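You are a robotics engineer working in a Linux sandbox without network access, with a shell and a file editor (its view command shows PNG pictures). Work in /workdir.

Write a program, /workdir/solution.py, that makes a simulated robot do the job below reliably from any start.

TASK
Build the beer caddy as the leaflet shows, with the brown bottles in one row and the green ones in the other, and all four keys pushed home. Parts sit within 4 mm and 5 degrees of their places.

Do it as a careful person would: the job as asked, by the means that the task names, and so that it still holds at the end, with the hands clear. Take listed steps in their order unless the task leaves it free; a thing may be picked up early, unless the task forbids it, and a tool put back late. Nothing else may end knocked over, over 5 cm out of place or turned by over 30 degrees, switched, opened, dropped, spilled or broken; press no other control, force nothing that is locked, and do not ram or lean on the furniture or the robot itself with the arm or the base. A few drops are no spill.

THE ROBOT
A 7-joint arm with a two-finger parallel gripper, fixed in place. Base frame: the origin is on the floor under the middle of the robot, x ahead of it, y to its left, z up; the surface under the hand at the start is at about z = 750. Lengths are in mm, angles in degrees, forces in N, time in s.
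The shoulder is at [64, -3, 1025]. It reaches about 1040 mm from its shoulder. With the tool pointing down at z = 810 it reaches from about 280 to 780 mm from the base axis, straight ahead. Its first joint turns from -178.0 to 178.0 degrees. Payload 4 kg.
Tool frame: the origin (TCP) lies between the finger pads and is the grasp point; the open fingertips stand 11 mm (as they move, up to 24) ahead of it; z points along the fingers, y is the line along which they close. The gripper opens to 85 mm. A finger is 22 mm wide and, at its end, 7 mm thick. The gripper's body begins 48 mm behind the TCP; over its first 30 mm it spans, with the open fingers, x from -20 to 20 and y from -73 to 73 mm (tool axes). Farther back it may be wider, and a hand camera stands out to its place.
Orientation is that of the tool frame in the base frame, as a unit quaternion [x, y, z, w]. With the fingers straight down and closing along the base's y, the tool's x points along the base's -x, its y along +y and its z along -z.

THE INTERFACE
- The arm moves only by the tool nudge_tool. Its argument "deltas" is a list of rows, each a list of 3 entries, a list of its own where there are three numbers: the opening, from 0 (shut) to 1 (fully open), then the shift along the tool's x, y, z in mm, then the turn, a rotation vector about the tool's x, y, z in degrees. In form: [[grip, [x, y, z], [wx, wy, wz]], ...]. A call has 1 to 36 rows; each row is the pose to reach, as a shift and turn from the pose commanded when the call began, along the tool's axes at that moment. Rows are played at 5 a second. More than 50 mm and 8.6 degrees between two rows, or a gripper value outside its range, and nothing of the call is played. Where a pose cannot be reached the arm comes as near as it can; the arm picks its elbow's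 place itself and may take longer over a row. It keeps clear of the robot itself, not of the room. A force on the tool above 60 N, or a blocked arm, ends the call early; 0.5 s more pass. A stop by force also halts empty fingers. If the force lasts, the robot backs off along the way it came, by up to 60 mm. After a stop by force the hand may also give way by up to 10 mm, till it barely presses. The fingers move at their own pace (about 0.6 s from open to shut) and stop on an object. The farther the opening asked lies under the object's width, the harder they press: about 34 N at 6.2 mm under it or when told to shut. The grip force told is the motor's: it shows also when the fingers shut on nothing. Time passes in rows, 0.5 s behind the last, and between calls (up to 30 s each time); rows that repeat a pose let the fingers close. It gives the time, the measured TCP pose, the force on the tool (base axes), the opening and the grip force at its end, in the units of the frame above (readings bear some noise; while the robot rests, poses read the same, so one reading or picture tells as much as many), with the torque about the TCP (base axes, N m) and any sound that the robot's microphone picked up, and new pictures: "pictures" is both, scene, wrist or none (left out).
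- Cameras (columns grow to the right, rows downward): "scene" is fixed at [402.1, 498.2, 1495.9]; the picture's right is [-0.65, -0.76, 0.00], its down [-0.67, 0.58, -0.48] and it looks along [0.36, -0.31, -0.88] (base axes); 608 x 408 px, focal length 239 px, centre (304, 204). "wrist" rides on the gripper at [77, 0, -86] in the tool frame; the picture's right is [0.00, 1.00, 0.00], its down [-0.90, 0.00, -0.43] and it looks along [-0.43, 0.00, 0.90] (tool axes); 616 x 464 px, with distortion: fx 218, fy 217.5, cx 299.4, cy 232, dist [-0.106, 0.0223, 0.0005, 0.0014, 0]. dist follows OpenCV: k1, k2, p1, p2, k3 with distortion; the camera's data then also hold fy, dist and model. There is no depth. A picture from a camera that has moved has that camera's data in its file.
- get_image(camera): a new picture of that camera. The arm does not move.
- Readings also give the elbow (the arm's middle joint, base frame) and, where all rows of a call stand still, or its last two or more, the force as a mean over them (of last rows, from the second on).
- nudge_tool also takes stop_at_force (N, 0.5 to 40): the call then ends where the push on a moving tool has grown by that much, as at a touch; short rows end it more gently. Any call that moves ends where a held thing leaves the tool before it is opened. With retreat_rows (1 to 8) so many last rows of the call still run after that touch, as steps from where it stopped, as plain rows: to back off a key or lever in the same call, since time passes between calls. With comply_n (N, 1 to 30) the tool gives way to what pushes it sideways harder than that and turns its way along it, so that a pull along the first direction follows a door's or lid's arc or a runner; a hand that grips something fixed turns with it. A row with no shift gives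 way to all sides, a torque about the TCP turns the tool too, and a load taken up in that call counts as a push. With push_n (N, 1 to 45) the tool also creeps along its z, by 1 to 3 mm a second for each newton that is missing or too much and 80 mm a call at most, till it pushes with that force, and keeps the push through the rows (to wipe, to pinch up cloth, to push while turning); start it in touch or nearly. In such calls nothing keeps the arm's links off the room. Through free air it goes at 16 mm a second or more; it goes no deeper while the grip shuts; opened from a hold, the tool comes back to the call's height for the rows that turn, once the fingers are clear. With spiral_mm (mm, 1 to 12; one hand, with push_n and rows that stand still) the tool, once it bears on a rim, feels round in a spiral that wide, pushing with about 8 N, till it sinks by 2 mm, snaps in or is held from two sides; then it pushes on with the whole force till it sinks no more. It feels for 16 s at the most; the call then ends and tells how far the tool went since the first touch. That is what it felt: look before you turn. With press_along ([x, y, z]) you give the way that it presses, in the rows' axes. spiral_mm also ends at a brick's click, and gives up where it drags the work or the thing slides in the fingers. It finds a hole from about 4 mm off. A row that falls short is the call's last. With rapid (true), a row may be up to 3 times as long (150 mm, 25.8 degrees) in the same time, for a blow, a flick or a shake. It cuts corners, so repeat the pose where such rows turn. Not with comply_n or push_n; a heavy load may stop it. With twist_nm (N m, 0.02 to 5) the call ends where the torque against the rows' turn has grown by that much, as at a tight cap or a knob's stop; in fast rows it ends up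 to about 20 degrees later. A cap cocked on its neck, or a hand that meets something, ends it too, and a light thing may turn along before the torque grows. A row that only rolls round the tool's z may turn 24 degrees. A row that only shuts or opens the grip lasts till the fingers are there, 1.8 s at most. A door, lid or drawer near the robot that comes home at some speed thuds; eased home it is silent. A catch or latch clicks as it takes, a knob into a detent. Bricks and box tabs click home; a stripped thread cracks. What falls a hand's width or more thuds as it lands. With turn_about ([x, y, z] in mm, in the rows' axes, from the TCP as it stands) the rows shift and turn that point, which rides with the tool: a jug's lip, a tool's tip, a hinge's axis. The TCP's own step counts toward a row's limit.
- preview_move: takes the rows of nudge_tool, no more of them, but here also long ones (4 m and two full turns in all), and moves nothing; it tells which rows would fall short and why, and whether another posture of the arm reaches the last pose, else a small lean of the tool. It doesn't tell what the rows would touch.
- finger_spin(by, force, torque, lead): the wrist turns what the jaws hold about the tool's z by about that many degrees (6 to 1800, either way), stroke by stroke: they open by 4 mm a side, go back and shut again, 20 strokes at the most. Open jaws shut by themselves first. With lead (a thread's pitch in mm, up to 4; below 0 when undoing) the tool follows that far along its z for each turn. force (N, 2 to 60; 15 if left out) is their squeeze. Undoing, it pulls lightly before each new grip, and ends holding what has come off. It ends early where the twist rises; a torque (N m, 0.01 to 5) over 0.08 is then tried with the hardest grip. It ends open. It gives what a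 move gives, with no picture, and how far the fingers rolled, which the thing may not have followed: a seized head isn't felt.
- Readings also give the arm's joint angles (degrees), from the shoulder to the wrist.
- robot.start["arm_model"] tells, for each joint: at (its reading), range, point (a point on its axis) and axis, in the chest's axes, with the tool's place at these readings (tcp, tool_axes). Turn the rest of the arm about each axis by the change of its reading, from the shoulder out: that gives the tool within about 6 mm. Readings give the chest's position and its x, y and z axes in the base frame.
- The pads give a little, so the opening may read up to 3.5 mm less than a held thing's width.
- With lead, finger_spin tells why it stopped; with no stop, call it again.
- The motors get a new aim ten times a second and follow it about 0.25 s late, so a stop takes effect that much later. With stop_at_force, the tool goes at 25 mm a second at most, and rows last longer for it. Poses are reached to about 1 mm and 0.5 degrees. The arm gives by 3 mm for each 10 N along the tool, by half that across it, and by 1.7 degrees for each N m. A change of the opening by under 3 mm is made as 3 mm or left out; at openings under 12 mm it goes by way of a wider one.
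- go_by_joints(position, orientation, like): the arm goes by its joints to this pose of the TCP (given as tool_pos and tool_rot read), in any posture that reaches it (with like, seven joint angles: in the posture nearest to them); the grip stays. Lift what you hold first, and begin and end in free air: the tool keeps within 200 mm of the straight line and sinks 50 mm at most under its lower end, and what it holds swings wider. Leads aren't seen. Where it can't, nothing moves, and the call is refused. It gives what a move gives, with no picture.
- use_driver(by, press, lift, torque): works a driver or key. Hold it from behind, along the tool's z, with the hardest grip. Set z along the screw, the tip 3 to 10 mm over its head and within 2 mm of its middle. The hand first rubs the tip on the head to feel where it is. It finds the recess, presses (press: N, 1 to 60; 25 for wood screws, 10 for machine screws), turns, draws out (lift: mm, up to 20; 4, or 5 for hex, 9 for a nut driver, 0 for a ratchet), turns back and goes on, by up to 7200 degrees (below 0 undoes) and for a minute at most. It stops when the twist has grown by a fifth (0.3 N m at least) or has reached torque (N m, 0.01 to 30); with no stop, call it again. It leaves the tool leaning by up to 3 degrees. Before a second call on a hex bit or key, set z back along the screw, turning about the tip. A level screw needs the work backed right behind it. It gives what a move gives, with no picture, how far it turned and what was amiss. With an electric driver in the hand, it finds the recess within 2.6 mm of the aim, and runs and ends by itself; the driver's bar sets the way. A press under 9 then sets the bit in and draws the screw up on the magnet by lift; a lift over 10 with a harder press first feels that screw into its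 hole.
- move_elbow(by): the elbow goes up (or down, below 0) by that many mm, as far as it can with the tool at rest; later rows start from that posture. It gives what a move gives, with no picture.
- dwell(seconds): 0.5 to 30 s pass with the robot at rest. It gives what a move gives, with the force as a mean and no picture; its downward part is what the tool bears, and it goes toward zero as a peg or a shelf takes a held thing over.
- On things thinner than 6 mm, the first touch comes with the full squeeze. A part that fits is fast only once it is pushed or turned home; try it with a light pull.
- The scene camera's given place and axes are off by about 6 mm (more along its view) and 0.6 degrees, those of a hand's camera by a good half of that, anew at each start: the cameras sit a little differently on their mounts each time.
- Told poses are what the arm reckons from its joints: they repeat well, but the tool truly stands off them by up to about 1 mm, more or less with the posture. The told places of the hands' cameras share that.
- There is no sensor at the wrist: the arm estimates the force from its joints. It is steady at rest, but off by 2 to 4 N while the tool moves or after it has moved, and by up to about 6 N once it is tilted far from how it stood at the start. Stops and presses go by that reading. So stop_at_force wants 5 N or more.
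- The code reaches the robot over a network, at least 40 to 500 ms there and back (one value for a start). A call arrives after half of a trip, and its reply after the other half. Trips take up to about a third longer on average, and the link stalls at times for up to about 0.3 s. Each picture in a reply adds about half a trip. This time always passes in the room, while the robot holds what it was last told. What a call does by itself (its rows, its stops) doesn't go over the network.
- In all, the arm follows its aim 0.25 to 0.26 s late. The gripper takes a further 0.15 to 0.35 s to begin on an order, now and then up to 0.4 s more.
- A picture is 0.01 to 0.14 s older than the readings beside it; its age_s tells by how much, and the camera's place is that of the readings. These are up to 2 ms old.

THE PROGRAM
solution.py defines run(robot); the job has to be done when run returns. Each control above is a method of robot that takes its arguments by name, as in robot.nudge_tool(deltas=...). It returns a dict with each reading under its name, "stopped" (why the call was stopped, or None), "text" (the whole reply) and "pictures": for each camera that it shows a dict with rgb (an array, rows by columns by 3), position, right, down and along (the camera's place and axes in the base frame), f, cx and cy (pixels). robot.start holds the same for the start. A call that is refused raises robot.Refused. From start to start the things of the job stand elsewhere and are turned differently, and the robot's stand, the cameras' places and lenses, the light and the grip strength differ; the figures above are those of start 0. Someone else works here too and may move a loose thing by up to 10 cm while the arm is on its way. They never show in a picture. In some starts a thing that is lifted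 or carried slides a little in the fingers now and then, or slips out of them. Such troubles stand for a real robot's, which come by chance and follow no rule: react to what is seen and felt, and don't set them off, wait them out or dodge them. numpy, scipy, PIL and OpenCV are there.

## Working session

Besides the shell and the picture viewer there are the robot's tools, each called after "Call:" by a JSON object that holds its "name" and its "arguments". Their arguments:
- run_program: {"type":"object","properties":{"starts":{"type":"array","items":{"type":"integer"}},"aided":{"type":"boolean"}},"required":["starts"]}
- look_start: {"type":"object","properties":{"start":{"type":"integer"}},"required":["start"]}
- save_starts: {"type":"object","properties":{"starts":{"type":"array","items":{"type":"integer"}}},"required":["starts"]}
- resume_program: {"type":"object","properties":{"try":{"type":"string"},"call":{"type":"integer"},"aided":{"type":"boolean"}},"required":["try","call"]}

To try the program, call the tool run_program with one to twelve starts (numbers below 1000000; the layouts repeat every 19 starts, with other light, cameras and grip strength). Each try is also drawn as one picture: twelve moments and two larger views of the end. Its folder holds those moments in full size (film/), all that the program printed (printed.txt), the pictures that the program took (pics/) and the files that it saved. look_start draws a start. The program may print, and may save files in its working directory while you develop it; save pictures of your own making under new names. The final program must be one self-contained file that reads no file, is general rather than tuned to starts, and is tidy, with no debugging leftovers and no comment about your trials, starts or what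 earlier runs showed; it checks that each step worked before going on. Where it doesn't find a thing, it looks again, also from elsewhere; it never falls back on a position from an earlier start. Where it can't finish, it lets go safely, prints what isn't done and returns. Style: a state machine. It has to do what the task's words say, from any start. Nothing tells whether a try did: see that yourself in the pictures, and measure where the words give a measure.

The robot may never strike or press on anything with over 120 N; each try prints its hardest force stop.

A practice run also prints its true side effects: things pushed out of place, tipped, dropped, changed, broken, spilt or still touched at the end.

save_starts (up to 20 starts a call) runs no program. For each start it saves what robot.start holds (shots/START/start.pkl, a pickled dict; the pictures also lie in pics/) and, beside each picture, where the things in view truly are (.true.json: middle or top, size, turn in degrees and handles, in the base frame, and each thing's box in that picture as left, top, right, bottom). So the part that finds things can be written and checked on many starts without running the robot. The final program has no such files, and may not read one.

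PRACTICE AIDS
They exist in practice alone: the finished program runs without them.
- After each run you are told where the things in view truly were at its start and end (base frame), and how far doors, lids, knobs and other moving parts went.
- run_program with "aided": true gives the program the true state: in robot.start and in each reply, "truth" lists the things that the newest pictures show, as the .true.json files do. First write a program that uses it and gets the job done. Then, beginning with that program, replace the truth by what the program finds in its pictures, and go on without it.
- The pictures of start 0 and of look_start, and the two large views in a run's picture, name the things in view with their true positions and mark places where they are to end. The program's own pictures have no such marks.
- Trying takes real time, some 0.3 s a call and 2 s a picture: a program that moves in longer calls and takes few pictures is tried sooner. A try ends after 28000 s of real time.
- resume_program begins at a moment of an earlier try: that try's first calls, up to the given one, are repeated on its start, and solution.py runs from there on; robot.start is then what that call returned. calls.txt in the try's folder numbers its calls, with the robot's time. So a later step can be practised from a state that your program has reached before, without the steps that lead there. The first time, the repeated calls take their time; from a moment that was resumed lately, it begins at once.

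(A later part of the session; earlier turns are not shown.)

```bash
cd /workdir && cat src/a_geom.py src/b_parts.py src/c_view.py
```

```text
import copy
import functools
import itertools

import cv2
import numpy as np
from scipy import ndimage
from scipy.sparse import csgraph
from scipy.spatial import ConvexHull
from scipy.spatial.transform import Rotation

TABLE = 750.0
BOARD = 8.0
UP = np.array([0.0, 0.0, 1.0])


# ---------------------------------------------------------------- poses (4 x 4, mm, degrees)

def shift(x=0.0, y=0.0, z=0.0):
    T = np.eye(4)
    T[:3, 3] = x, y, z
    return T


def turn(x=0.0, y=0.0, z=0.0):
    T = np.eye(4)
    T[:3, :3] = cv2.Rodrigues(np.radians([x, y, z]))[0]
    return T


def inv(T):
    out = np.eye(4)
    out[:3, :3] = T[:3, :3].T
    out[:3, 3] = -T[:3, :3].T @ T[:3, 3]
    return out


def carry(T, points):
    return np.asarray(points, float) @ T[:3, :3].T + T[:3, 3]


def screw(v):
    return shift(*v[:3]) @ turn(*v[3:])


def unscrew(T):
    return np.r_[T[:3, 3], Rotation.from_matrix(T[:3, :3]).as_rotvec(degrees=True)]


def flat(x, y, z, yaw):
    return shift(x, y, z) @ turn(z=yaw)


def yaw_of(T):
    return np.degrees(np.arctan2(T[1, 0], T[0, 0]))


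def levelled(T):
    """The pose, standing on the table."""
    return flat(T[0, 3], T[1, 3], TABLE, yaw_of(T))


def tilt_of(T):
    return np.degrees(np.arccos(np.clip(T[2, 2], -1, 1)))


def bearing(v):
    return np.degrees(np.arctan2(v[1], v[0]))


def wrap(angle, period=360.0):
    return (angle + period / 2) % period - period / 2


def norm(v):
    return np.linalg.norm(v, axis=-1)


def ramp(x, zero, one):
    return np.clip((x - zero) / (one - zero), 0, 1)


def raised(T, dz):
    return shift(z=dz) @ T


def hand_pose(point, heading, pitch=0.0):
    """Fingers down, the camera behind them as seen along the heading; pitch swings them forward."""
    return shift(*point) @ turn(z=heading) @ turn(y=180.0 - pitch)


# ---------------------------------------------------------------- shapes

def box(xs, ys, zs):
    return np.array(list(itertools.product(xs, ys, zs)), float)


def plate(outline, thickness):
    """A convex outline in x and z, with its thickness along y."""
    return np.array([(x, y, z) for x, z in outline for y in (-thickness / 2, thickness / 2)], float)


def mirrored(solids, axis):
    flip = np.ones(3)
    flip[axis] = -1
    return list(solids) + [s * flip for s in solids]


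def circle(radius, z, count=12):
    angles = np.linspace(0, 2 * np.pi, count, endpoint=False)
    return np.c_[radius * np.cos(angles), radius * np.sin(angles), np.full(count, float(z))]


def hull_of(corners):
    """Face planes and edges of a convex solid."""
    equations = ConvexHull(corners).equations
    planes = equations[np.unique(np.round(equations, 4) + 0.0, axis=0, return_index=True)[1]]
    touching = np.abs(corners @ planes[:, :3].T + planes[:, 3]) < 1e-3
    edges = [(corners[i], corners[j]) for i, j in itertools.combinations(range(len(corners)), 2)
             if np.sum(touching[i] & touching[j]) >= 2 and norm(corners[i] - corners[j]) > 1e-3]
    return planes, edges


def skin(solid, spacing):
    """Points all over a convex solid's surface."""
    planes, edges = hull_of(solid)
    points = [np.linspace(a, b, int(norm(b - a) / spacing) + 2) for a, b in edges]
    for plane in planes:
        face = solid[np.abs(solid @ plane[:3] + plane[3]) < 1e-3]
        middle = face.mean(0)
        axes = np.linalg.svd(face - middle)[2][:2]
        steps = np.arange(-12, 13) * 2.0 * spacing
        grid = middle + box(steps, steps, [0])[:, :2] @ axes
        points.append(grid[(grid @ planes[:, :3].T + planes[:, 3]).max(1) < 1e-3])
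    return np.unique(np.round(np.vstack(points), 1), axis=0)


class Shape:
    """A union of convex solids."""

    def __init__(self, solids, spacing=3.0):
        self.solids, self.spacing = solids, spacing
        self.hulls = [hull_of(s) for s in solids]
        most = max(len(p) for p, _ in self.hulls)
        self.planes = np.array([p[np.arange(most) % len(p)] for p, _ in self.hulls])
        self.bounds = np.array([(s.min(0), s.max(0)) for s in solids])
        self.corners = np.vstack(solids)
        self.low, self.high = self.corners.min(0), self.corners.max(0)
        self.centre = (self.low + self.high) / 2
        self.radius = norm(self.high - self.low) / 2

    def surface(self):
        return np.vstack([skin(s, 3 * self.spacing) for s in self.solids])

    def creases(self):
        """Points along the edges that show, and the edges' directions there."""
        points, ways = [], []
        for a, b in (edge for _, edges in self.hulls for edge in edges):
            length = norm(b - a)
            if length < 3.5:
                continue
            count = int((length - 2.5) / self.spacing) + 1
            way = (b - a) / length
            on_edge = (a + b) / 2 + (np.arange(count) - (count - 1) / 2)[:, None] * self.spacing * way
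            u = np.cross(way, [0.3, 0.5, 0.81])
            u /= norm(u)
            ring = circle(0.2, 0, 24) @ np.array([u, np.cross(way, u), way])
            inside = self.heights((on_edge[:, None] + ring).reshape(-1, 3)).max(2).min(1) < 1e-6
            filled = inside.reshape(count, -1).mean(1)
            real = (np.abs(filled - 0.5) > 0.09) & (filled < 0.95)
            points.append(on_edge[real])
            ways.append(np.tile(way, (real.sum(), 1)))
        return np.vstack(points), np.vstack(ways)

    def edges(self, eye):
        return self.creases

    def heights(self, points):
        flat_planes = self.planes.reshape(-1, 4)
        return (points @ flat_planes[:, :3].T + flat_planes[:, 3]).reshape(len(points), *self.planes.shape[:2])

    def distance(self, points):
        """Distance from the shape, on the safe side; below 0 inside."""
        beyond = np.maximum(self.bounds[:, 0] - points[:, None], points[:, None] - self.bounds[:, 1])
        by_bounds, by_faces = norm(np.maximum(beyond, 0)), self.heights(points).max(2)
        return np.where(by_faces > 0, np.maximum(by_bounds, by_faces), by_faces).min(1)

    def hides(self, eye, points, grow=-0.05):
        """Whether the shape lies between the eye and each point."""
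        at_eye = self.heights(eye[None]) - grow
        slope = self.heights(points) - grow - at_eye
        slope[np.abs(slope) < 1e-9] = 1e-9
        crossing = -at_eye / slope
        enter = np.where(slope < 0, crossing, 0.0).max(2)
        leave = np.where(slope > 0, crossing, 1.0).min(2)
        return (np.maximum(enter, 0.0) < np.minimum(leave, 1.0)).any(1)


class Round(Shape):
    """A stack of cut cones (r0, z0, r1, z1) round the z axis, with some rims (r, z) that show as edges."""

    def __init__(self, cones, rims):
        super().__init__([np.vstack([circle(r0, z0), circle(r1, z1)]) for r0, z0, r1, z1 in cones], 4.0)
        self.cones, self.rims = np.array(cones, float), np.vstack([circle(r, z, 36) for r, z in rims])

    def edges(self, eye):
        points, ways = [self.rims], [np.cross(UP, self.rims) / norm(self.rims[:, :2])[:, None]]
        for r0, z0, r1, z1 in self.cones:
            slope = (r1 - r0) / (z1 - z0)
            facing = (r0 + slope * (eye[2] - z0)) / max(norm(eye[:2]), 1e-6)
            if abs(facing) < 0.98 and z1 - z0 > 8:
                heights = np.arange(z0 + 3, z1 - 2, self.spacing)[:, None]
                for angle in np.arctan2(eye[1], eye[0]) + np.arccos(facing) * np.array([1, -1]):
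                    out = np.array([np.cos(angle), np.sin(angle), 0])
                    points.append((r0 + slope * (heights - z0)) * out + heights * UP)
                    ways.append(np.tile((UP + slope * out) / np.hypot(1, slope), (len(heights), 1)))
        return np.vstack(points), np.vstack(ways)

    def distance(self, points):
        r, z = norm(points[:, :2])[:, None], points[:, 2:]
        r0, z0, r1, z1 = self.cones.T
        slope = (r1 - r0) / (z1 - z0)
        return np.maximum((r - r0 - slope * (z - z0)) / np.hypot(1, slope), np.maximum(z0 - z, z - z1)).min(1)


# ---------------------------------------------------------------- the parts
# Each part stands on its origin, with x along its length and z up.

def frame(xs, ys, zs, hole_xs, hole_ys):
    """A flat box with an upright hole."""
    return [box((xs[0], hole_xs[0]), ys, zs), box((hole_xs[1], xs[1]), ys, zs),
            box(hole_xs, (ys[0], hole_ys[0]), zs), box(hole_xs, (hole_ys[1], ys[1]), zs)]


def tapered(x0, x1, ys, zs, bevel):
    return np.vstack([box([x0], ys, zs), box([x1], (ys[0] + bevel, ys[1] - bevel), (zs[0] + bevel, zs[1] - bevel))])


FLOOR = Shape(
    mirrored([box((-96, 96), (3.5, 62), (14, 26)), box((-96, 96), (44, 60), (0, 14))], 1)
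    + [box((-96, 96), (-3.5, 3.5), (14, 21))]
    + mirrored(frame((96, 133), (-30, 30), (14, 26), (108, 123), (-5.5, 5.5))
               + [tapered(133, 136, (-30, 30), (14, 26), 2)], 0))

END = Shape(
    [box((-30.5, 30.5), (-6, 6), (0, 13.5)), box((-30.5, 30.5), (-6, 6), (26.5, 75))]
    + mirrored([box((30.5, 86), (-6, 6), (0, 75)),
                plate([(72.5, 75), (86, 75), (86, 115), (74.5, 115), (72.5, 113)], 12),
                plate([(0, 75), (62.5, 75), (62.5, 113), (60.5, 115), (0, 115)], 12),
                plate([(11.5, 115), (56, 115), (27, 260), (19, 268), (11.5, 268)], 12)], 0)
    + [box((-11.5, 11.5), (-6, 6), (115, 237.6)), box((-11.5, 11.5), (-6, 6), (254.6, 268))])
SIDE = Shape([box((-122, 122), (-4.5, 4.5), (40, 80)), box((-95.5, 95.5), (-4.5, 4.5), (0, 40))]
             + mirrored([box((108.5, 122), (-4.5, 4.5), (0, 40))], 0))
LONG = Shape([np.vstack([box((-95, 95), (-3, 3), (3, 35)), box((-93, 93), (-1.5, 1.5), [0])]),
              plate([(-28.5, 35), (28.5, 35), (28.5, 63), (26.5, 65), (-26.5, 65), (-28.5, 63)], 6)]
             + mirrored([plate([(35.5, 35), (95, 35), (95, 65), (37.5, 65), (35.5, 63)], 6)], 0))
SHORT = Shape([box((-62, 62), (-3, 3), (30, 60))]
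              + mirrored([plate([(3.5, 30), (62, 30), (62, 2), (60, 0), (5.5, 0), (3.5, 2)], 6)], 0))
HANDLE = Shape([box((-108, 108), (-11, 11), (0, 16))]
               + mirrored([box((108, 123), (5.5, 11), (0, 16)), box((108, 123), (-11, -5.5), (0, 16)),
                           box((123, 133), (-11, 11), (0, 16)), tapered(133, 136, (-11, 11), (0, 16), 2)], 0))
KEY = Shape([np.vstack([box((-7, 7), (-5, 5), (2.5, 22)), box((-5, 5), (-3, 3), [0])]),
             box((-7, 7), (-11, 11), (22, 44))], 2.0)
BOTTLE = Round([(27.6, 0, 27.6, 105), (27.6, 105, 13, 150), (13, 150, 13, 186), (14, 186, 14, 191)],
               [(27.6, 0), (14, 191)])
LABELLED_BOTTLE = Round(BOTTLE.cones, [(27.6, 0), (27.6, 34), (27.6, 91)])

RACK_PITCH = 44.0
RACK = Shape([box((-158, 158), (-196, 66), (-BOARD, 0))]
             + [box((x - reach, x + reach), (RACK_PITCH * row + side * (half + 0.5), RACK_PITCH * row + side * (half + 8.5)),
                    (0, 22))
                for x, row, half, reach in ((-80, 1, 3, 45), (80, 1, 3, 45), (0, 0, 3, 65), (0, -1, 4.5, 65),
                                            (0, -2, 4.5, 65), (0, -3, 6, 65), (0, -4, 6, 65)) for side in (1, -1)])
SOCKETS = np.array([(x, -54.0, 0.0) for x in (-120, -40, 40, 120)])
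SOCKET_TOP = 24.0
TRAY = Shape([box((-158, 158), (-80, 190), (-BOARD, 0))]
             + [box((x - 11.5, x + 11.5), (y - 14, y + 14), (0, SOCKET_TOP)) for x, y, _ in SOCKETS]
             + mirrored([box((65, 75), (-19, 19), (0, 12))] + mirrored([box((65, 75), (11.5, 19), (12, 26))], 1), 0))
LEAFLET_SLOPE = 0.65
LEAFLET = Shape([box((-213, 213), (-3, 200), (0, 6)),
                 np.vstack([box((-213, 213), (-3, 170), [0]), box((-213, 213), (158, 170), [252])])])
PEDESTAL = Shape([box((-150, 150), (-110, 110), (0, 1100))])


# ---------------------------------------------------------------- the hand (tool frame)

def fingertip(opening):
    """How far the fingertips stand ahead of the TCP."""
    return -32.8 + np.sqrt(57.5 ** 2 - (opening / 2 - 5.5) ** 2)


def link(a, b, radius, half_width):
    """A bar between two points in y and z."""
    ends = np.vstack([circle(radius, 0, 6)[:, :2] + end for end in (a, b)])
    return np.array([(x, y, z) for x in (-half_width, half_width) for y, z in ends[ConvexHull(ends).vertices]])


WRIST = Shape([box((-20, 20), (-22, 22), (-78, -49)), np.vstack([box((-20, 20), (-38, 38), (-78, -64)), circle(38, -104, 8)]),
               np.vstack([circle(39, -104, 8), circle(39, -230, 8)]),
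               np.vstack([circle(41, -230, 8), circle(60, -290, 8), circle(60, -365, 8)]),
               box((-53, -30), (-16, 16), (-118, -84)), box((35, 80), (-45, 45), (-170, -135)),
               box((35, 98), (-13, 13), (-135, -105)), box((65, 98), (-13, 13), (-105, -83))], 4.0)


@functools.lru_cache(maxsize=None)
def fingers(opening):
    half, tip = opening / 2, fingertip(opening)
    swing = np.radians(33.2) - np.arcsin((half - 5.5) / 57.5)
    knuckle = 30.6 + 31.7 * np.cos(swing), -83.5 + 31.7 * np.sin(swing)
    inner, outer = (half + 7.5, tip - 44.5), (half + 25.5, tip - 51)
    return Shape(mirrored([box((-11, 11), (half, half + 7.5), (tip - 38, tip)),
                           np.vstack([box((-8, 8), (half + 7, half + 12), [tip - 6]),
                                      box((-8, 8), (half + 7, half + 14), [tip - 38])]),
                           link(inner, outer, 7, 13), link((13.2, -77.5), inner, 6, 18.5),
                           link(knuckle, outer, 7, 13.5), link((30.6, -83.5), knuckle, 7, 13.5)], 1), 2.0)


@functools.lru_cache(maxsize=None)
def hand_points(opening):
    return np.vstack([fingers(opening).surface, WRIST.surface])


# ---------------------------------------------------------------- pictures

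class Camera:
    """What all pictures of a camera share: its place on the hand, the correction of its told pose, its white balance."""

    def __init__(self):
        self.place, self.mount, self.gains = np.eye(4), np.eye(4), np.ones(3, np.float32)


class View:
    """One picture with its place, and with the hand's pose and opening at that time."""

    def __init__(self, picture, camera, tool, opening):
        self.rgb = np.asarray(picture["rgb"])[..., :3].astype(np.float32)
        u, _, vt = np.linalg.svd(np.array([picture["right"], picture["down"], picture["along"]], float).T)
        self.told = shift(*picture["position"])
        self.told[:3, :3] = u @ vt
        self.camera, self.tool, self.opening = camera, tool, int(round(opening))
        self.focal = np.array([picture["f"], picture.get("fy", picture["f"])], float)
        self.middle = np.array([picture["cx"], picture["cy"]], float)
        self.lens = np.array(picture.get("dist", np.zeros(5)), float)

    @property
    def pose(self):
        return self.told @ self.camera.mount

    @property
    def eye(self):
        return self.pose[:3, 3]

    def pixels(self, points, pose=None):
        local = carry(inv(self.pose if pose is None else pose), points)
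        depth = np.maximum(local[..., 2], 1e-3)
        x, y = local[..., 0] / depth, local[..., 1] / depth
        r2 = np.minimum(x * x + y * y, 9.0)
        k1, k2, p1, p2, k3 = self.lens
        radial = 1 + r2 * (k1 + r2 * (k2 + r2 * k3))
        bent = np.stack([x * radial + 2 * p1 * x * y + p2 * (r2 + 2 * x * x),
                         y * radial + p1 * (r2 + 2 * y * y) + 2 * p2 * x * y], -1)
        return np.clip(bent * self.focal + self.middle, -1e4, 1e4)

    def rays(self, pixels):
        matrix = np.array([[self.focal[0], 0, self.middle[0]], [0, self.focal[1], self.middle[1]], [0, 0, 1]])
        ideal = cv2.undistortPointsIter(np.asarray(pixels, float).reshape(-1, 1, 2), matrix, self.lens, None, None,
                                        (cv2.TERM_CRITERIA_COUNT, 20, 0))[:, 0]
        rays = np.c_[ideal, np.ones(len(ideal))] @ self.pose[:3, :3].T
        return rays / norm(rays)[:, None]

    def on_level(self, pixels, z):
        rays = self.rays(pixels)
        return self.eye + rays * ((z - self.eye[2]) / np.minimum(rays[:, 2], -1e-3))[:, None]

    def frames(self, pixels, border=3):
        height, width = self.rgb.shape[:2]
        return ((pixels >= border) & (pixels <= (width - 1 - border, height - 1 - border))).all(-1)

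    def around(self, solids):
        """A mask that is 0 on some convex solids, and 1 elsewhere."""
        mask = np.ones(self.rgb.shape[:2], np.uint8)
        for solid in solids:
            points = np.linspace(solid[:, None], solid, 7).reshape(-1, 3)
            points = points[(points - self.eye) @ self.pose[:3, 2] > 0.2 * norm(points - self.eye)]
            if len(points):
                cv2.fillConvexPoly(mask, cv2.convexHull(np.round(self.pixels(points)).astype(np.int32)), 0)
        return cv2.erode(mask, np.ones((4, 4)), borderValue=0).astype(np.float32)

    def unmasked(self):
        return self.around([carry(self.tool, solid) for solid in fingers(self.opening).solids + WRIST.solids[:2]])

    def ignoring(self, bodies):
        """This view with the bodies masked, as the hand is."""
        view = copy.copy(self)
        view.colours = self.colours
        view.unmasked = self.unmasked * self.around([carry(T, solid) for shape, T in bodies for solid in shape.solids])
        return view

    def colours(self):
        """For each material, how much each pixel looks like it."""
        red, green, blue = np.log(cv2.GaussianBlur(self.rgb, (3, 3), 0.5) * self.camera.gains + 6).transpose(2, 0, 1)
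        warm, cool, light = red - green, blue - green, red - np.log(120.0)
        plain = ramp(warm, -0.16, -0.07) * ramp(warm, 0.47, 0.35)
        found = {
            "table": ramp(warm, -0.06, -0.14) * ramp(cool, -0.48, -0.38),
            "paint": ramp(warm, -0.1, -0.25) * ramp(cool, -0.48, -0.38),
            "wood": plain * ramp(light, -0.1, 0.25) * ramp(cool, -0.15, -0.32) * ramp(cool, -1.05, -0.85),
            "bright": plain * ramp(light, -0.05, 0.3) * ramp(cool, -1.05, -0.85),
            "white": ramp(np.abs(warm), 0.16, 0.09) * ramp(cool, -0.26, -0.16) * ramp(light, -0.5, -0.15),
            "board": ramp(warm, 0.0, 0.07) * ramp(warm, 0.32, 0.22) * ramp(light, 0.3, 0.0) * ramp(cool, -0.42, -0.32),
            "walnut": ramp(warm, 0.14, 0.24) * ramp(warm, 0.55, 0.42) * ramp(light, 0.45, 0.2) * ramp(cool, -0.55, -0.42),
            "orange": ramp(warm + 0.5 * cool, 0.08, 0.22)
            * np.maximum(ramp(light + 0.6 * warm, 0.3, 0.65), ramp(warm, 0.45, 0.65)),
            "gold": ramp(cool, -0.65, -0.9) * ramp(warm, -0.02, 0.08) * ramp(warm, 0.55, 0.43),
            "brown": ramp(warm, 0.0, 0.4) * ramp(light + 0.6 * warm, 0.65, 0.3),
            "green": ramp(warm, -0.12, -0.28) * ramp(cool, -0.3, -0.48)}
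        found["amber"] = np.maximum(found["brown"], found["gold"])
        found["pale ale"] = np.maximum(found["green"], 0.4 * found["white"])
        found["shank"] = np.maximum.reduce([found["bright"] * ramp(cool, -0.05, -0.2), 0.5 * found["orange"],
                                            0.8 * ramp(warm + cool, -0.15, -0.28) * plain])
        return {name: image.astype(np.float32) for name, image in found.items()}

    def sees(self, points, things=()):
        """Which points are in the picture, and neither behind the hand nor behind one of the things."""
        pixels = self.pixels(points)
        seen = self.frames(pixels) & (sample(self.unmasked, pixels) > 0.9)
        for shape, T in things:
            back = inv(T)
            which = np.flatnonzero(seen)
            eye, local = carry(back, self.eye), carry(back, points[which])
            ray = local - eye
            nearest = np.clip(ray @ (shape.centre - eye) / np.sum(ray * ray, 1), 0, 1)
            near = norm(eye + ray * nearest[:, None] - shape.centre) < shape.radius + 3
            if near.any():
                seen[which[near][shape.hides(eye, local[near])]] = False
        return seen


def sample(image, pixels):
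    """The image at an array of pixels."""
    count = pixels.size // 2
    table = np.zeros((-(-count // 256) * 256 + 256, 2), np.float32)
    table[:count] = pixels.reshape(-1, 2)
    values = cv2.remap(image, table.reshape(-1, 256, 2), None, cv2.INTER_LINEAR, borderMode=cv2.BORDER_REPLICATE)
    return values.reshape(len(table), -1)[:count].reshape(pixels.shape[:-1] + image.shape[2:])


def balance(views):
    """Sets the camera's white balance by the table's green."""
    spots = box(np.arange(280, 900, 15), np.arange(-600, 600, 15), [TABLE])
    seen = np.vstack([sample(view.rgb, view.pixels(spots[view.sees(spots)])) for view in views]) + 6
    tints = np.log(seen / seen[:, 1:2])
    green = (tints[:, 0] < -0.08) & (tints[:, 2] > -0.5) & (tints[:, 2] < 0.15)
    if green.mean() > 0.1:
        views[0].camera.gains = np.exp((-0.24, 0, -0.18) - np.median(tints[green], 0)).astype(np.float32)


def evidence(views, colour, points, doubt=0.05):
    """How much the points look like a material, as a mean over the views that show them."""
    total, weight = 0.0, doubt
    for view in views:
        pixels, ray = view.pixels(points), view.eye - points
        steep = np.maximum(ray[..., 2] ** 2 / np.sum(ray * ray, -1), 0.3)
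        shown = sample(view.unmasked, pixels) * steep
        total, weight = total + shown * sample(view.colours[colour], pixels), weight + shown
    return total / weight


def find_edges(view, points, ways, reach):
    """For model edge points: the nearby picture edge, the direction across it, and its contrast."""
    at = view.pixels(points)
    along = view.pixels(points + 0.5 * ways) - at
    along /= np.maximum(norm(along), 1e-9)[:, None]
    across = along[:, ::-1] * (1, -1)
    steps = np.arange(-reach - 2.0, reach + 2.01, 0.5)
    line = at[:, None] + steps[None, :, None] * across[:, None]
    profile = sum(sample(view.rgb, line + k * along[:, None]) for k in (-1.0, 0.0, 1.0)) / 3
    slope = norm(ndimage.gaussian_filter1d(profile, 1.3, axis=1, order=1, mode="nearest")) * 2
    inner = slope[:, 1:-1]
    peaks = (inner >= slope[:, :-2]) & (inner > slope[:, 2:]) & (np.abs(steps[1:-1]) <= reach)
    merit = np.sqrt(inner) * peaks * np.exp(-(steps[1:-1] / reach) ** 2)
    best = merit.argmax(1) + 1
    rows = np.arange(len(at))
    before, top, after = slope[rows, best - 1], slope[rows, best], slope[rows, best + 1]
    offset = steps[best] + 0.25 * np.clip((after - before) / np.maximum(2 * top - before - after, 1e-6), -1, 1)
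    return at + offset[:, None] * across, across, top * (merit.max(1) > 0)


class Fit:
    """The outcome of fitting: values, how many edge points of the leading things the pictures bear out (as a share
    and as a count), that share for the other things (support), and a merit by which fits of the same things compare."""

    def __init__(self, values, borne_out, leading, ways):
        self.values, self.borne_out, self.ways = values, borne_out, ways
        self.count = int(np.sum(borne_out & leading))
        self.share = self.count / max(leading.sum(), 1)
        self.support = (np.sum(borne_out & ~leading) + 20) / (np.sum(~leading) + 30)
        self.merit = np.sum((borne_out - 0.4) * (1 + leading))


def fit_edges(views, layout, leeway, reaches=(6, 4, 3, 2, 2), others=(), mount=None, start=None, group=1):
    """Finds the values for which the things of layout(values, view) lie best on the pictures' edges.

    leeway is how far each value is expected to be from 0; mount(values) may give the camera's correction. The
    first `group` things are those whose agreement is counted.
    """
    leeway = np.asarray(leeway, float)
    values = np.zeros(len(leeway)) if start is None else np.array(start, float)
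    borne_out, leading, directions = np.zeros(0, bool), np.zeros(0, bool), np.zeros((0, 3))
    for reach in reaches:
        if mount:
            views[0].camera.mount = mount(values)
        matches, turned = [], []
        for view in views:
            things = layout(values, view)
            for index, (shape, T) in enumerate(things):
                points, ways = shape.edges(carry(inv(T), view.eye))
                seen = view.sees(carry(T, points), list(things) + list(others))
                if seen.any():
                    found = find_edges(view, carry(T, points[seen]), ways[seen] @ T[:3, :3].T, reach)
                    matches.append((view, index, points[seen], *found))
                    turned.append(ways[seen] @ T[:3, :3].T)
        if not matches:
            break

        def misses(trial):
            placed = {view: layout(trial, view) for view in views}
            correction = mount(trial) if mount else None
            return np.concatenate([
                np.sum((view.pixels(carry(placed[view][index][1], points),
                                    None if correction is None else view.told @ correction) - target) * across, 1)
                for view, index, points, target, across, _ in matches])

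        contrast = np.concatenate([m[-1] for m in matches])
        trust = np.clip((contrast - 3.0) / 15.0, 0, 1)
        base = misses(values)
        slopes = np.array([(misses(values + 0.01 * e) - base) / 0.01 for e in np.eye(len(values))]).T
        step = np.zeros(len(values))
        for scale in np.geomspace(reach / 1.5, max(0.4, reach / 5), 5):
            weight = trust / (1 + ((base + slopes @ step) / scale) ** 2) ** 2
            normal = (slopes.T * weight) @ slopes + np.diag(1 / leeway ** 2)
            step = -np.linalg.solve(normal, slopes.T @ (weight * base) + values / leeway ** 2)
        values = values + step
        borne_out = (np.abs(base + slopes @ step) < 0.8) & (contrast > 5.0)
        leading = np.concatenate([np.full(len(m[2]), m[1] < group) for m in matches])
        directions = np.vstack(turned)
    if mount:
        views[0].camera.mount = mount(values)
    return Fit(values, borne_out, leading, directions)
```

```bash
cd /workdir && cat src/d_kinds.py
```

```text
# ---------------------------------------------------------------- kinds of parts, and the world

class Kind:
    """A sort of part: its shape, points (colour, points) by which it is known, and the turns that leave it the same."""

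    def __init__(self, name, shape, marks, spins=(0, 180)):
        self.name, self.shape, self.marks = name, shape, marks
        self.symmetries = [turn(z=spin) for spin in spins]
        self.grasps = []


def bottle_kind(name, glass, cap):
    body = np.vstack([circle(r, z, 6) for r, z in ((23, 8), (23, 55), (23, 100), (14, 130), (9, 160), (9, 178))])
    return Kind(name, BOTTLE, [(glass, body), (cap, circle(10, 190, 8))], range(0, 360, 15))


floor_kind = Kind("floor", FLOOR, [("wood", np.vstack([box((-90, -30, 30, 90), (-56, -20, 20, 56), [25]),
                                                       box((-130, 130), (-24, 24), [25])]))])
end_kind = Kind("end", END, [("bright", np.vstack([box((-78, -45, 45, 78), [0], (40, 68)), box((-45, 45), [0], [130]),
                                                   box((-28, 0, 28), [0], (170, 215)), box((-18, 18), [0], [258])]))])
side_kind = Kind("side", SIDE, [("paint", box((-116, -88, 88, 116), [0], (46, 60, 76)))])
long_kind = Kind("long divider", LONG, [("bright", box((-90, -65, -45, -20, 20, 45, 65, 90), [0], (40, 61)))])
short_kind = Kind("short divider", SHORT, [("bright", box((-57, -35, -12, 12, 35, 57), [0], (36, 56)))])
handle_kind = Kind("handle", HANDLE, [("walnut", box((-130, -95, -55, -20, 20, 55, 95, 130), (-7, 7), [13]))])
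key_kind = Kind("key", KEY, [("orange", box((-4, 4), (-7, 7), (26, 40)))])
brown_kind = bottle_kind("brown bottle", "amber", "gold")
green_kind = bottle_kind("green bottle", "pale ale", "white")
BOTTLES = (brown_kind, green_kind)

RACK_SLOTS = ([(short_kind, shift(x, RACK_PITCH)) for x in (-80, 80)]
              + [(kind, shift(y=-RACK_PITCH * row))
                 for row, kind in enumerate((long_kind, side_kind, side_kind, end_kind, end_kind))])
HANDLE_REST = shift(z=12)


class Grasp:
    """The tool's pose in a part's frame, given by the middle of the fingertips. A rough one serves for stopovers only."""

    def __init__(self, tip, heading, pitch, width, cost, gap=8.0, rough=False):
        self.hold = hand_pose(tip, heading, pitch) @ shift(z=-fingertip(width))
        self.width, self.cost, self.rough = width, cost, rough
        self.opening = int(min(width + 2 * gap, 85))


def edge_grasps(z, width, xs, gap=8.0):
    """Grasps of a panel's top edge. From the first of the places along it, the camera sees the panel's corners best."""
    return [Grasp((x, 0, z), 0, pitch, width, abs(x - xs[0]) / 20 + abs(pitch) / 12, gap) for x in xs for pitch in PITCHES]


def key_grasps():
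    """Grasps across either side of the head: in its middle, keeping off the planes of one face and of the shoulder,
    and rough ones for a key that lies in a tight spot."""
    grasps = []

    def add(out, z, lean, cost, gap=6.0, rough=False):
        tip = carry(turn(z=heading), (out, 0, z))
        grasps.append(Grasp(tip, heading + 180, lean, width, cost, gap, rough))
        grasps.append(Grasp(tip, heading, -lean, width, cost + 0.2, gap, rough))

    for heading, width, half in ((0, 22, 7), (90, 14, 11)):
        for lean in (0, 15, 25, 32, 40, 50, 60, 70, 80, 90):
            sin, cos = np.sin(np.radians(lean)), np.cos(np.radians(lean))
            add(2.5 - half + 11 * cos, 24.5 + 11 * sin, lean, 0.6)
            if lean < 45:
                add(-7 * sin, 33 - 7 * cos, lean, 0.0)
        for lean, z, gap in itertools.product((70, 90, 105, 120), (26, 33, 40), (6, 3.5)):
            for above in (2.5, 9.5 if half == 7 else 12.5):
                out = above - half + 11 * abs(np.cos(np.radians(lean)))
                add(out, z, lean, 2 + abs(z - 33) / 10 + (6 - gap) / 2 + above / 8, gap, True)
    return grasps


PITCHES = (0, 12, -12, 24, -24, 36, -36)
floor_kind.grasps = [Grasp((x + 12 * np.sin(np.radians(pitch)), 0, 10), 0, pitch, 60, abs(pitch) / 15)
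                     for x in (-117, 117) for pitch in PITCHES]
end_kind.grasps = [Grasp((x + 19 * np.sin(np.radians(pitch)), 0, z - 19 * np.cos(np.radians(pitch))), 0, pitch, 12,
                         abs(pitch) / 15 + cost) for x, z, cost in ((0, 249, 0), (-13, 255, 1), (13, 255, 1)) for pitch in PITCHES]
side_kind.grasps = edge_grasps(52, 9, (62, 0))
long_kind.grasps = edge_grasps(41, 6, (0, 15, -15))
short_kind.grasps = edge_grasps(38, 6, (-19, 19), 5.0)
BEHIND_MIDDLE = [Grasp((-28 + pitch / 5, 0, -1), 0, pitch, 22, abs(pitch - 24) / 5) for pitch in (0, 12, 18, 24, 30)]
NEAR_TIP = [Grasp((x, 0, -1), 0, 0, 22, cost) for x, cost in ((-70, 0), (70, 0.5))]
handle_kind.grasps = BEHIND_MIDDLE + NEAR_TIP
key_kind.grasps = key_grasps()
brown_kind.grasps = green_kind.grasps = (
    [Grasp((14 * np.sin(np.radians(pitch)), 0, 176 - 14 * np.cos(np.radians(pitch))), 0, pitch, 28, abs(pitch) / 15, 12)
     for pitch in PITCHES]
    + [Grasp((-12 * np.sin(np.radians(lean)), 0, 78 - 12 * np.cos(np.radians(lean))), 0, -lean, 55, 3, 12)
       for lean in (60, 75, 90, 105, 120)])


class Thing:
    """A part and where it is; once built in, `seat` is its pose on the caddy's floor."""

    def __init__(self, kind, pose):
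        self.kind, self.shape, self.pose, self.seat = kind, kind.shape, pose, None

    @property
    def middle(self):
        return carry(self.pose, self.shape.centre)


def swayed(seat, sway):
    """A seat on the caddy's floor, when the handle and its keys stand `sway` off the middle."""
    return shift(x=sway) @ seat if seat[2, 3] > 200 else seat


class World:
    def __init__(self):
        self.rack = self.tray = self.leaflet = self.floor = self.site = self.chart = self.table = None
        self.things, self.sway = [], 0.0

    def fixtures(self):
        found = [(RACK, self.rack), (TRAY, self.tray), (LEAFLET, self.leaflet), (PEDESTAL, np.eye(4))]
        return [(shape, T) for shape, T in found if T is not None]

    def bodies(self, without=()):
        return self.fixtures() + [(t.shape, t.pose) for t in self.things if t not in without]

    def loose(self, kind=None):
        return [t for t in self.things if t.seat is None and kind in (None, t.kind)]

    def built(self, kind=None):
        return [t for t in self.things if t.seat is not None and kind in (None, t.kind)]

    def set_caddy(self, pose, sway=None):
        self.sway = self.sway if sway is None else sway
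        for thing in self.built():
            thing.pose = pose @ swayed(thing.seat, self.sway)

    def ground(self, point):
        """The height of the table or board under a point."""
        for shape, T in ((RACK, self.rack), (TRAY, self.tray)):
            if T is not None:
                local = carry(inv(T), point)[:2]
                if np.all((local > shape.low[:2]) & (local < shape.high[:2])):
                    return TABLE + BOARD
        return TABLE
```

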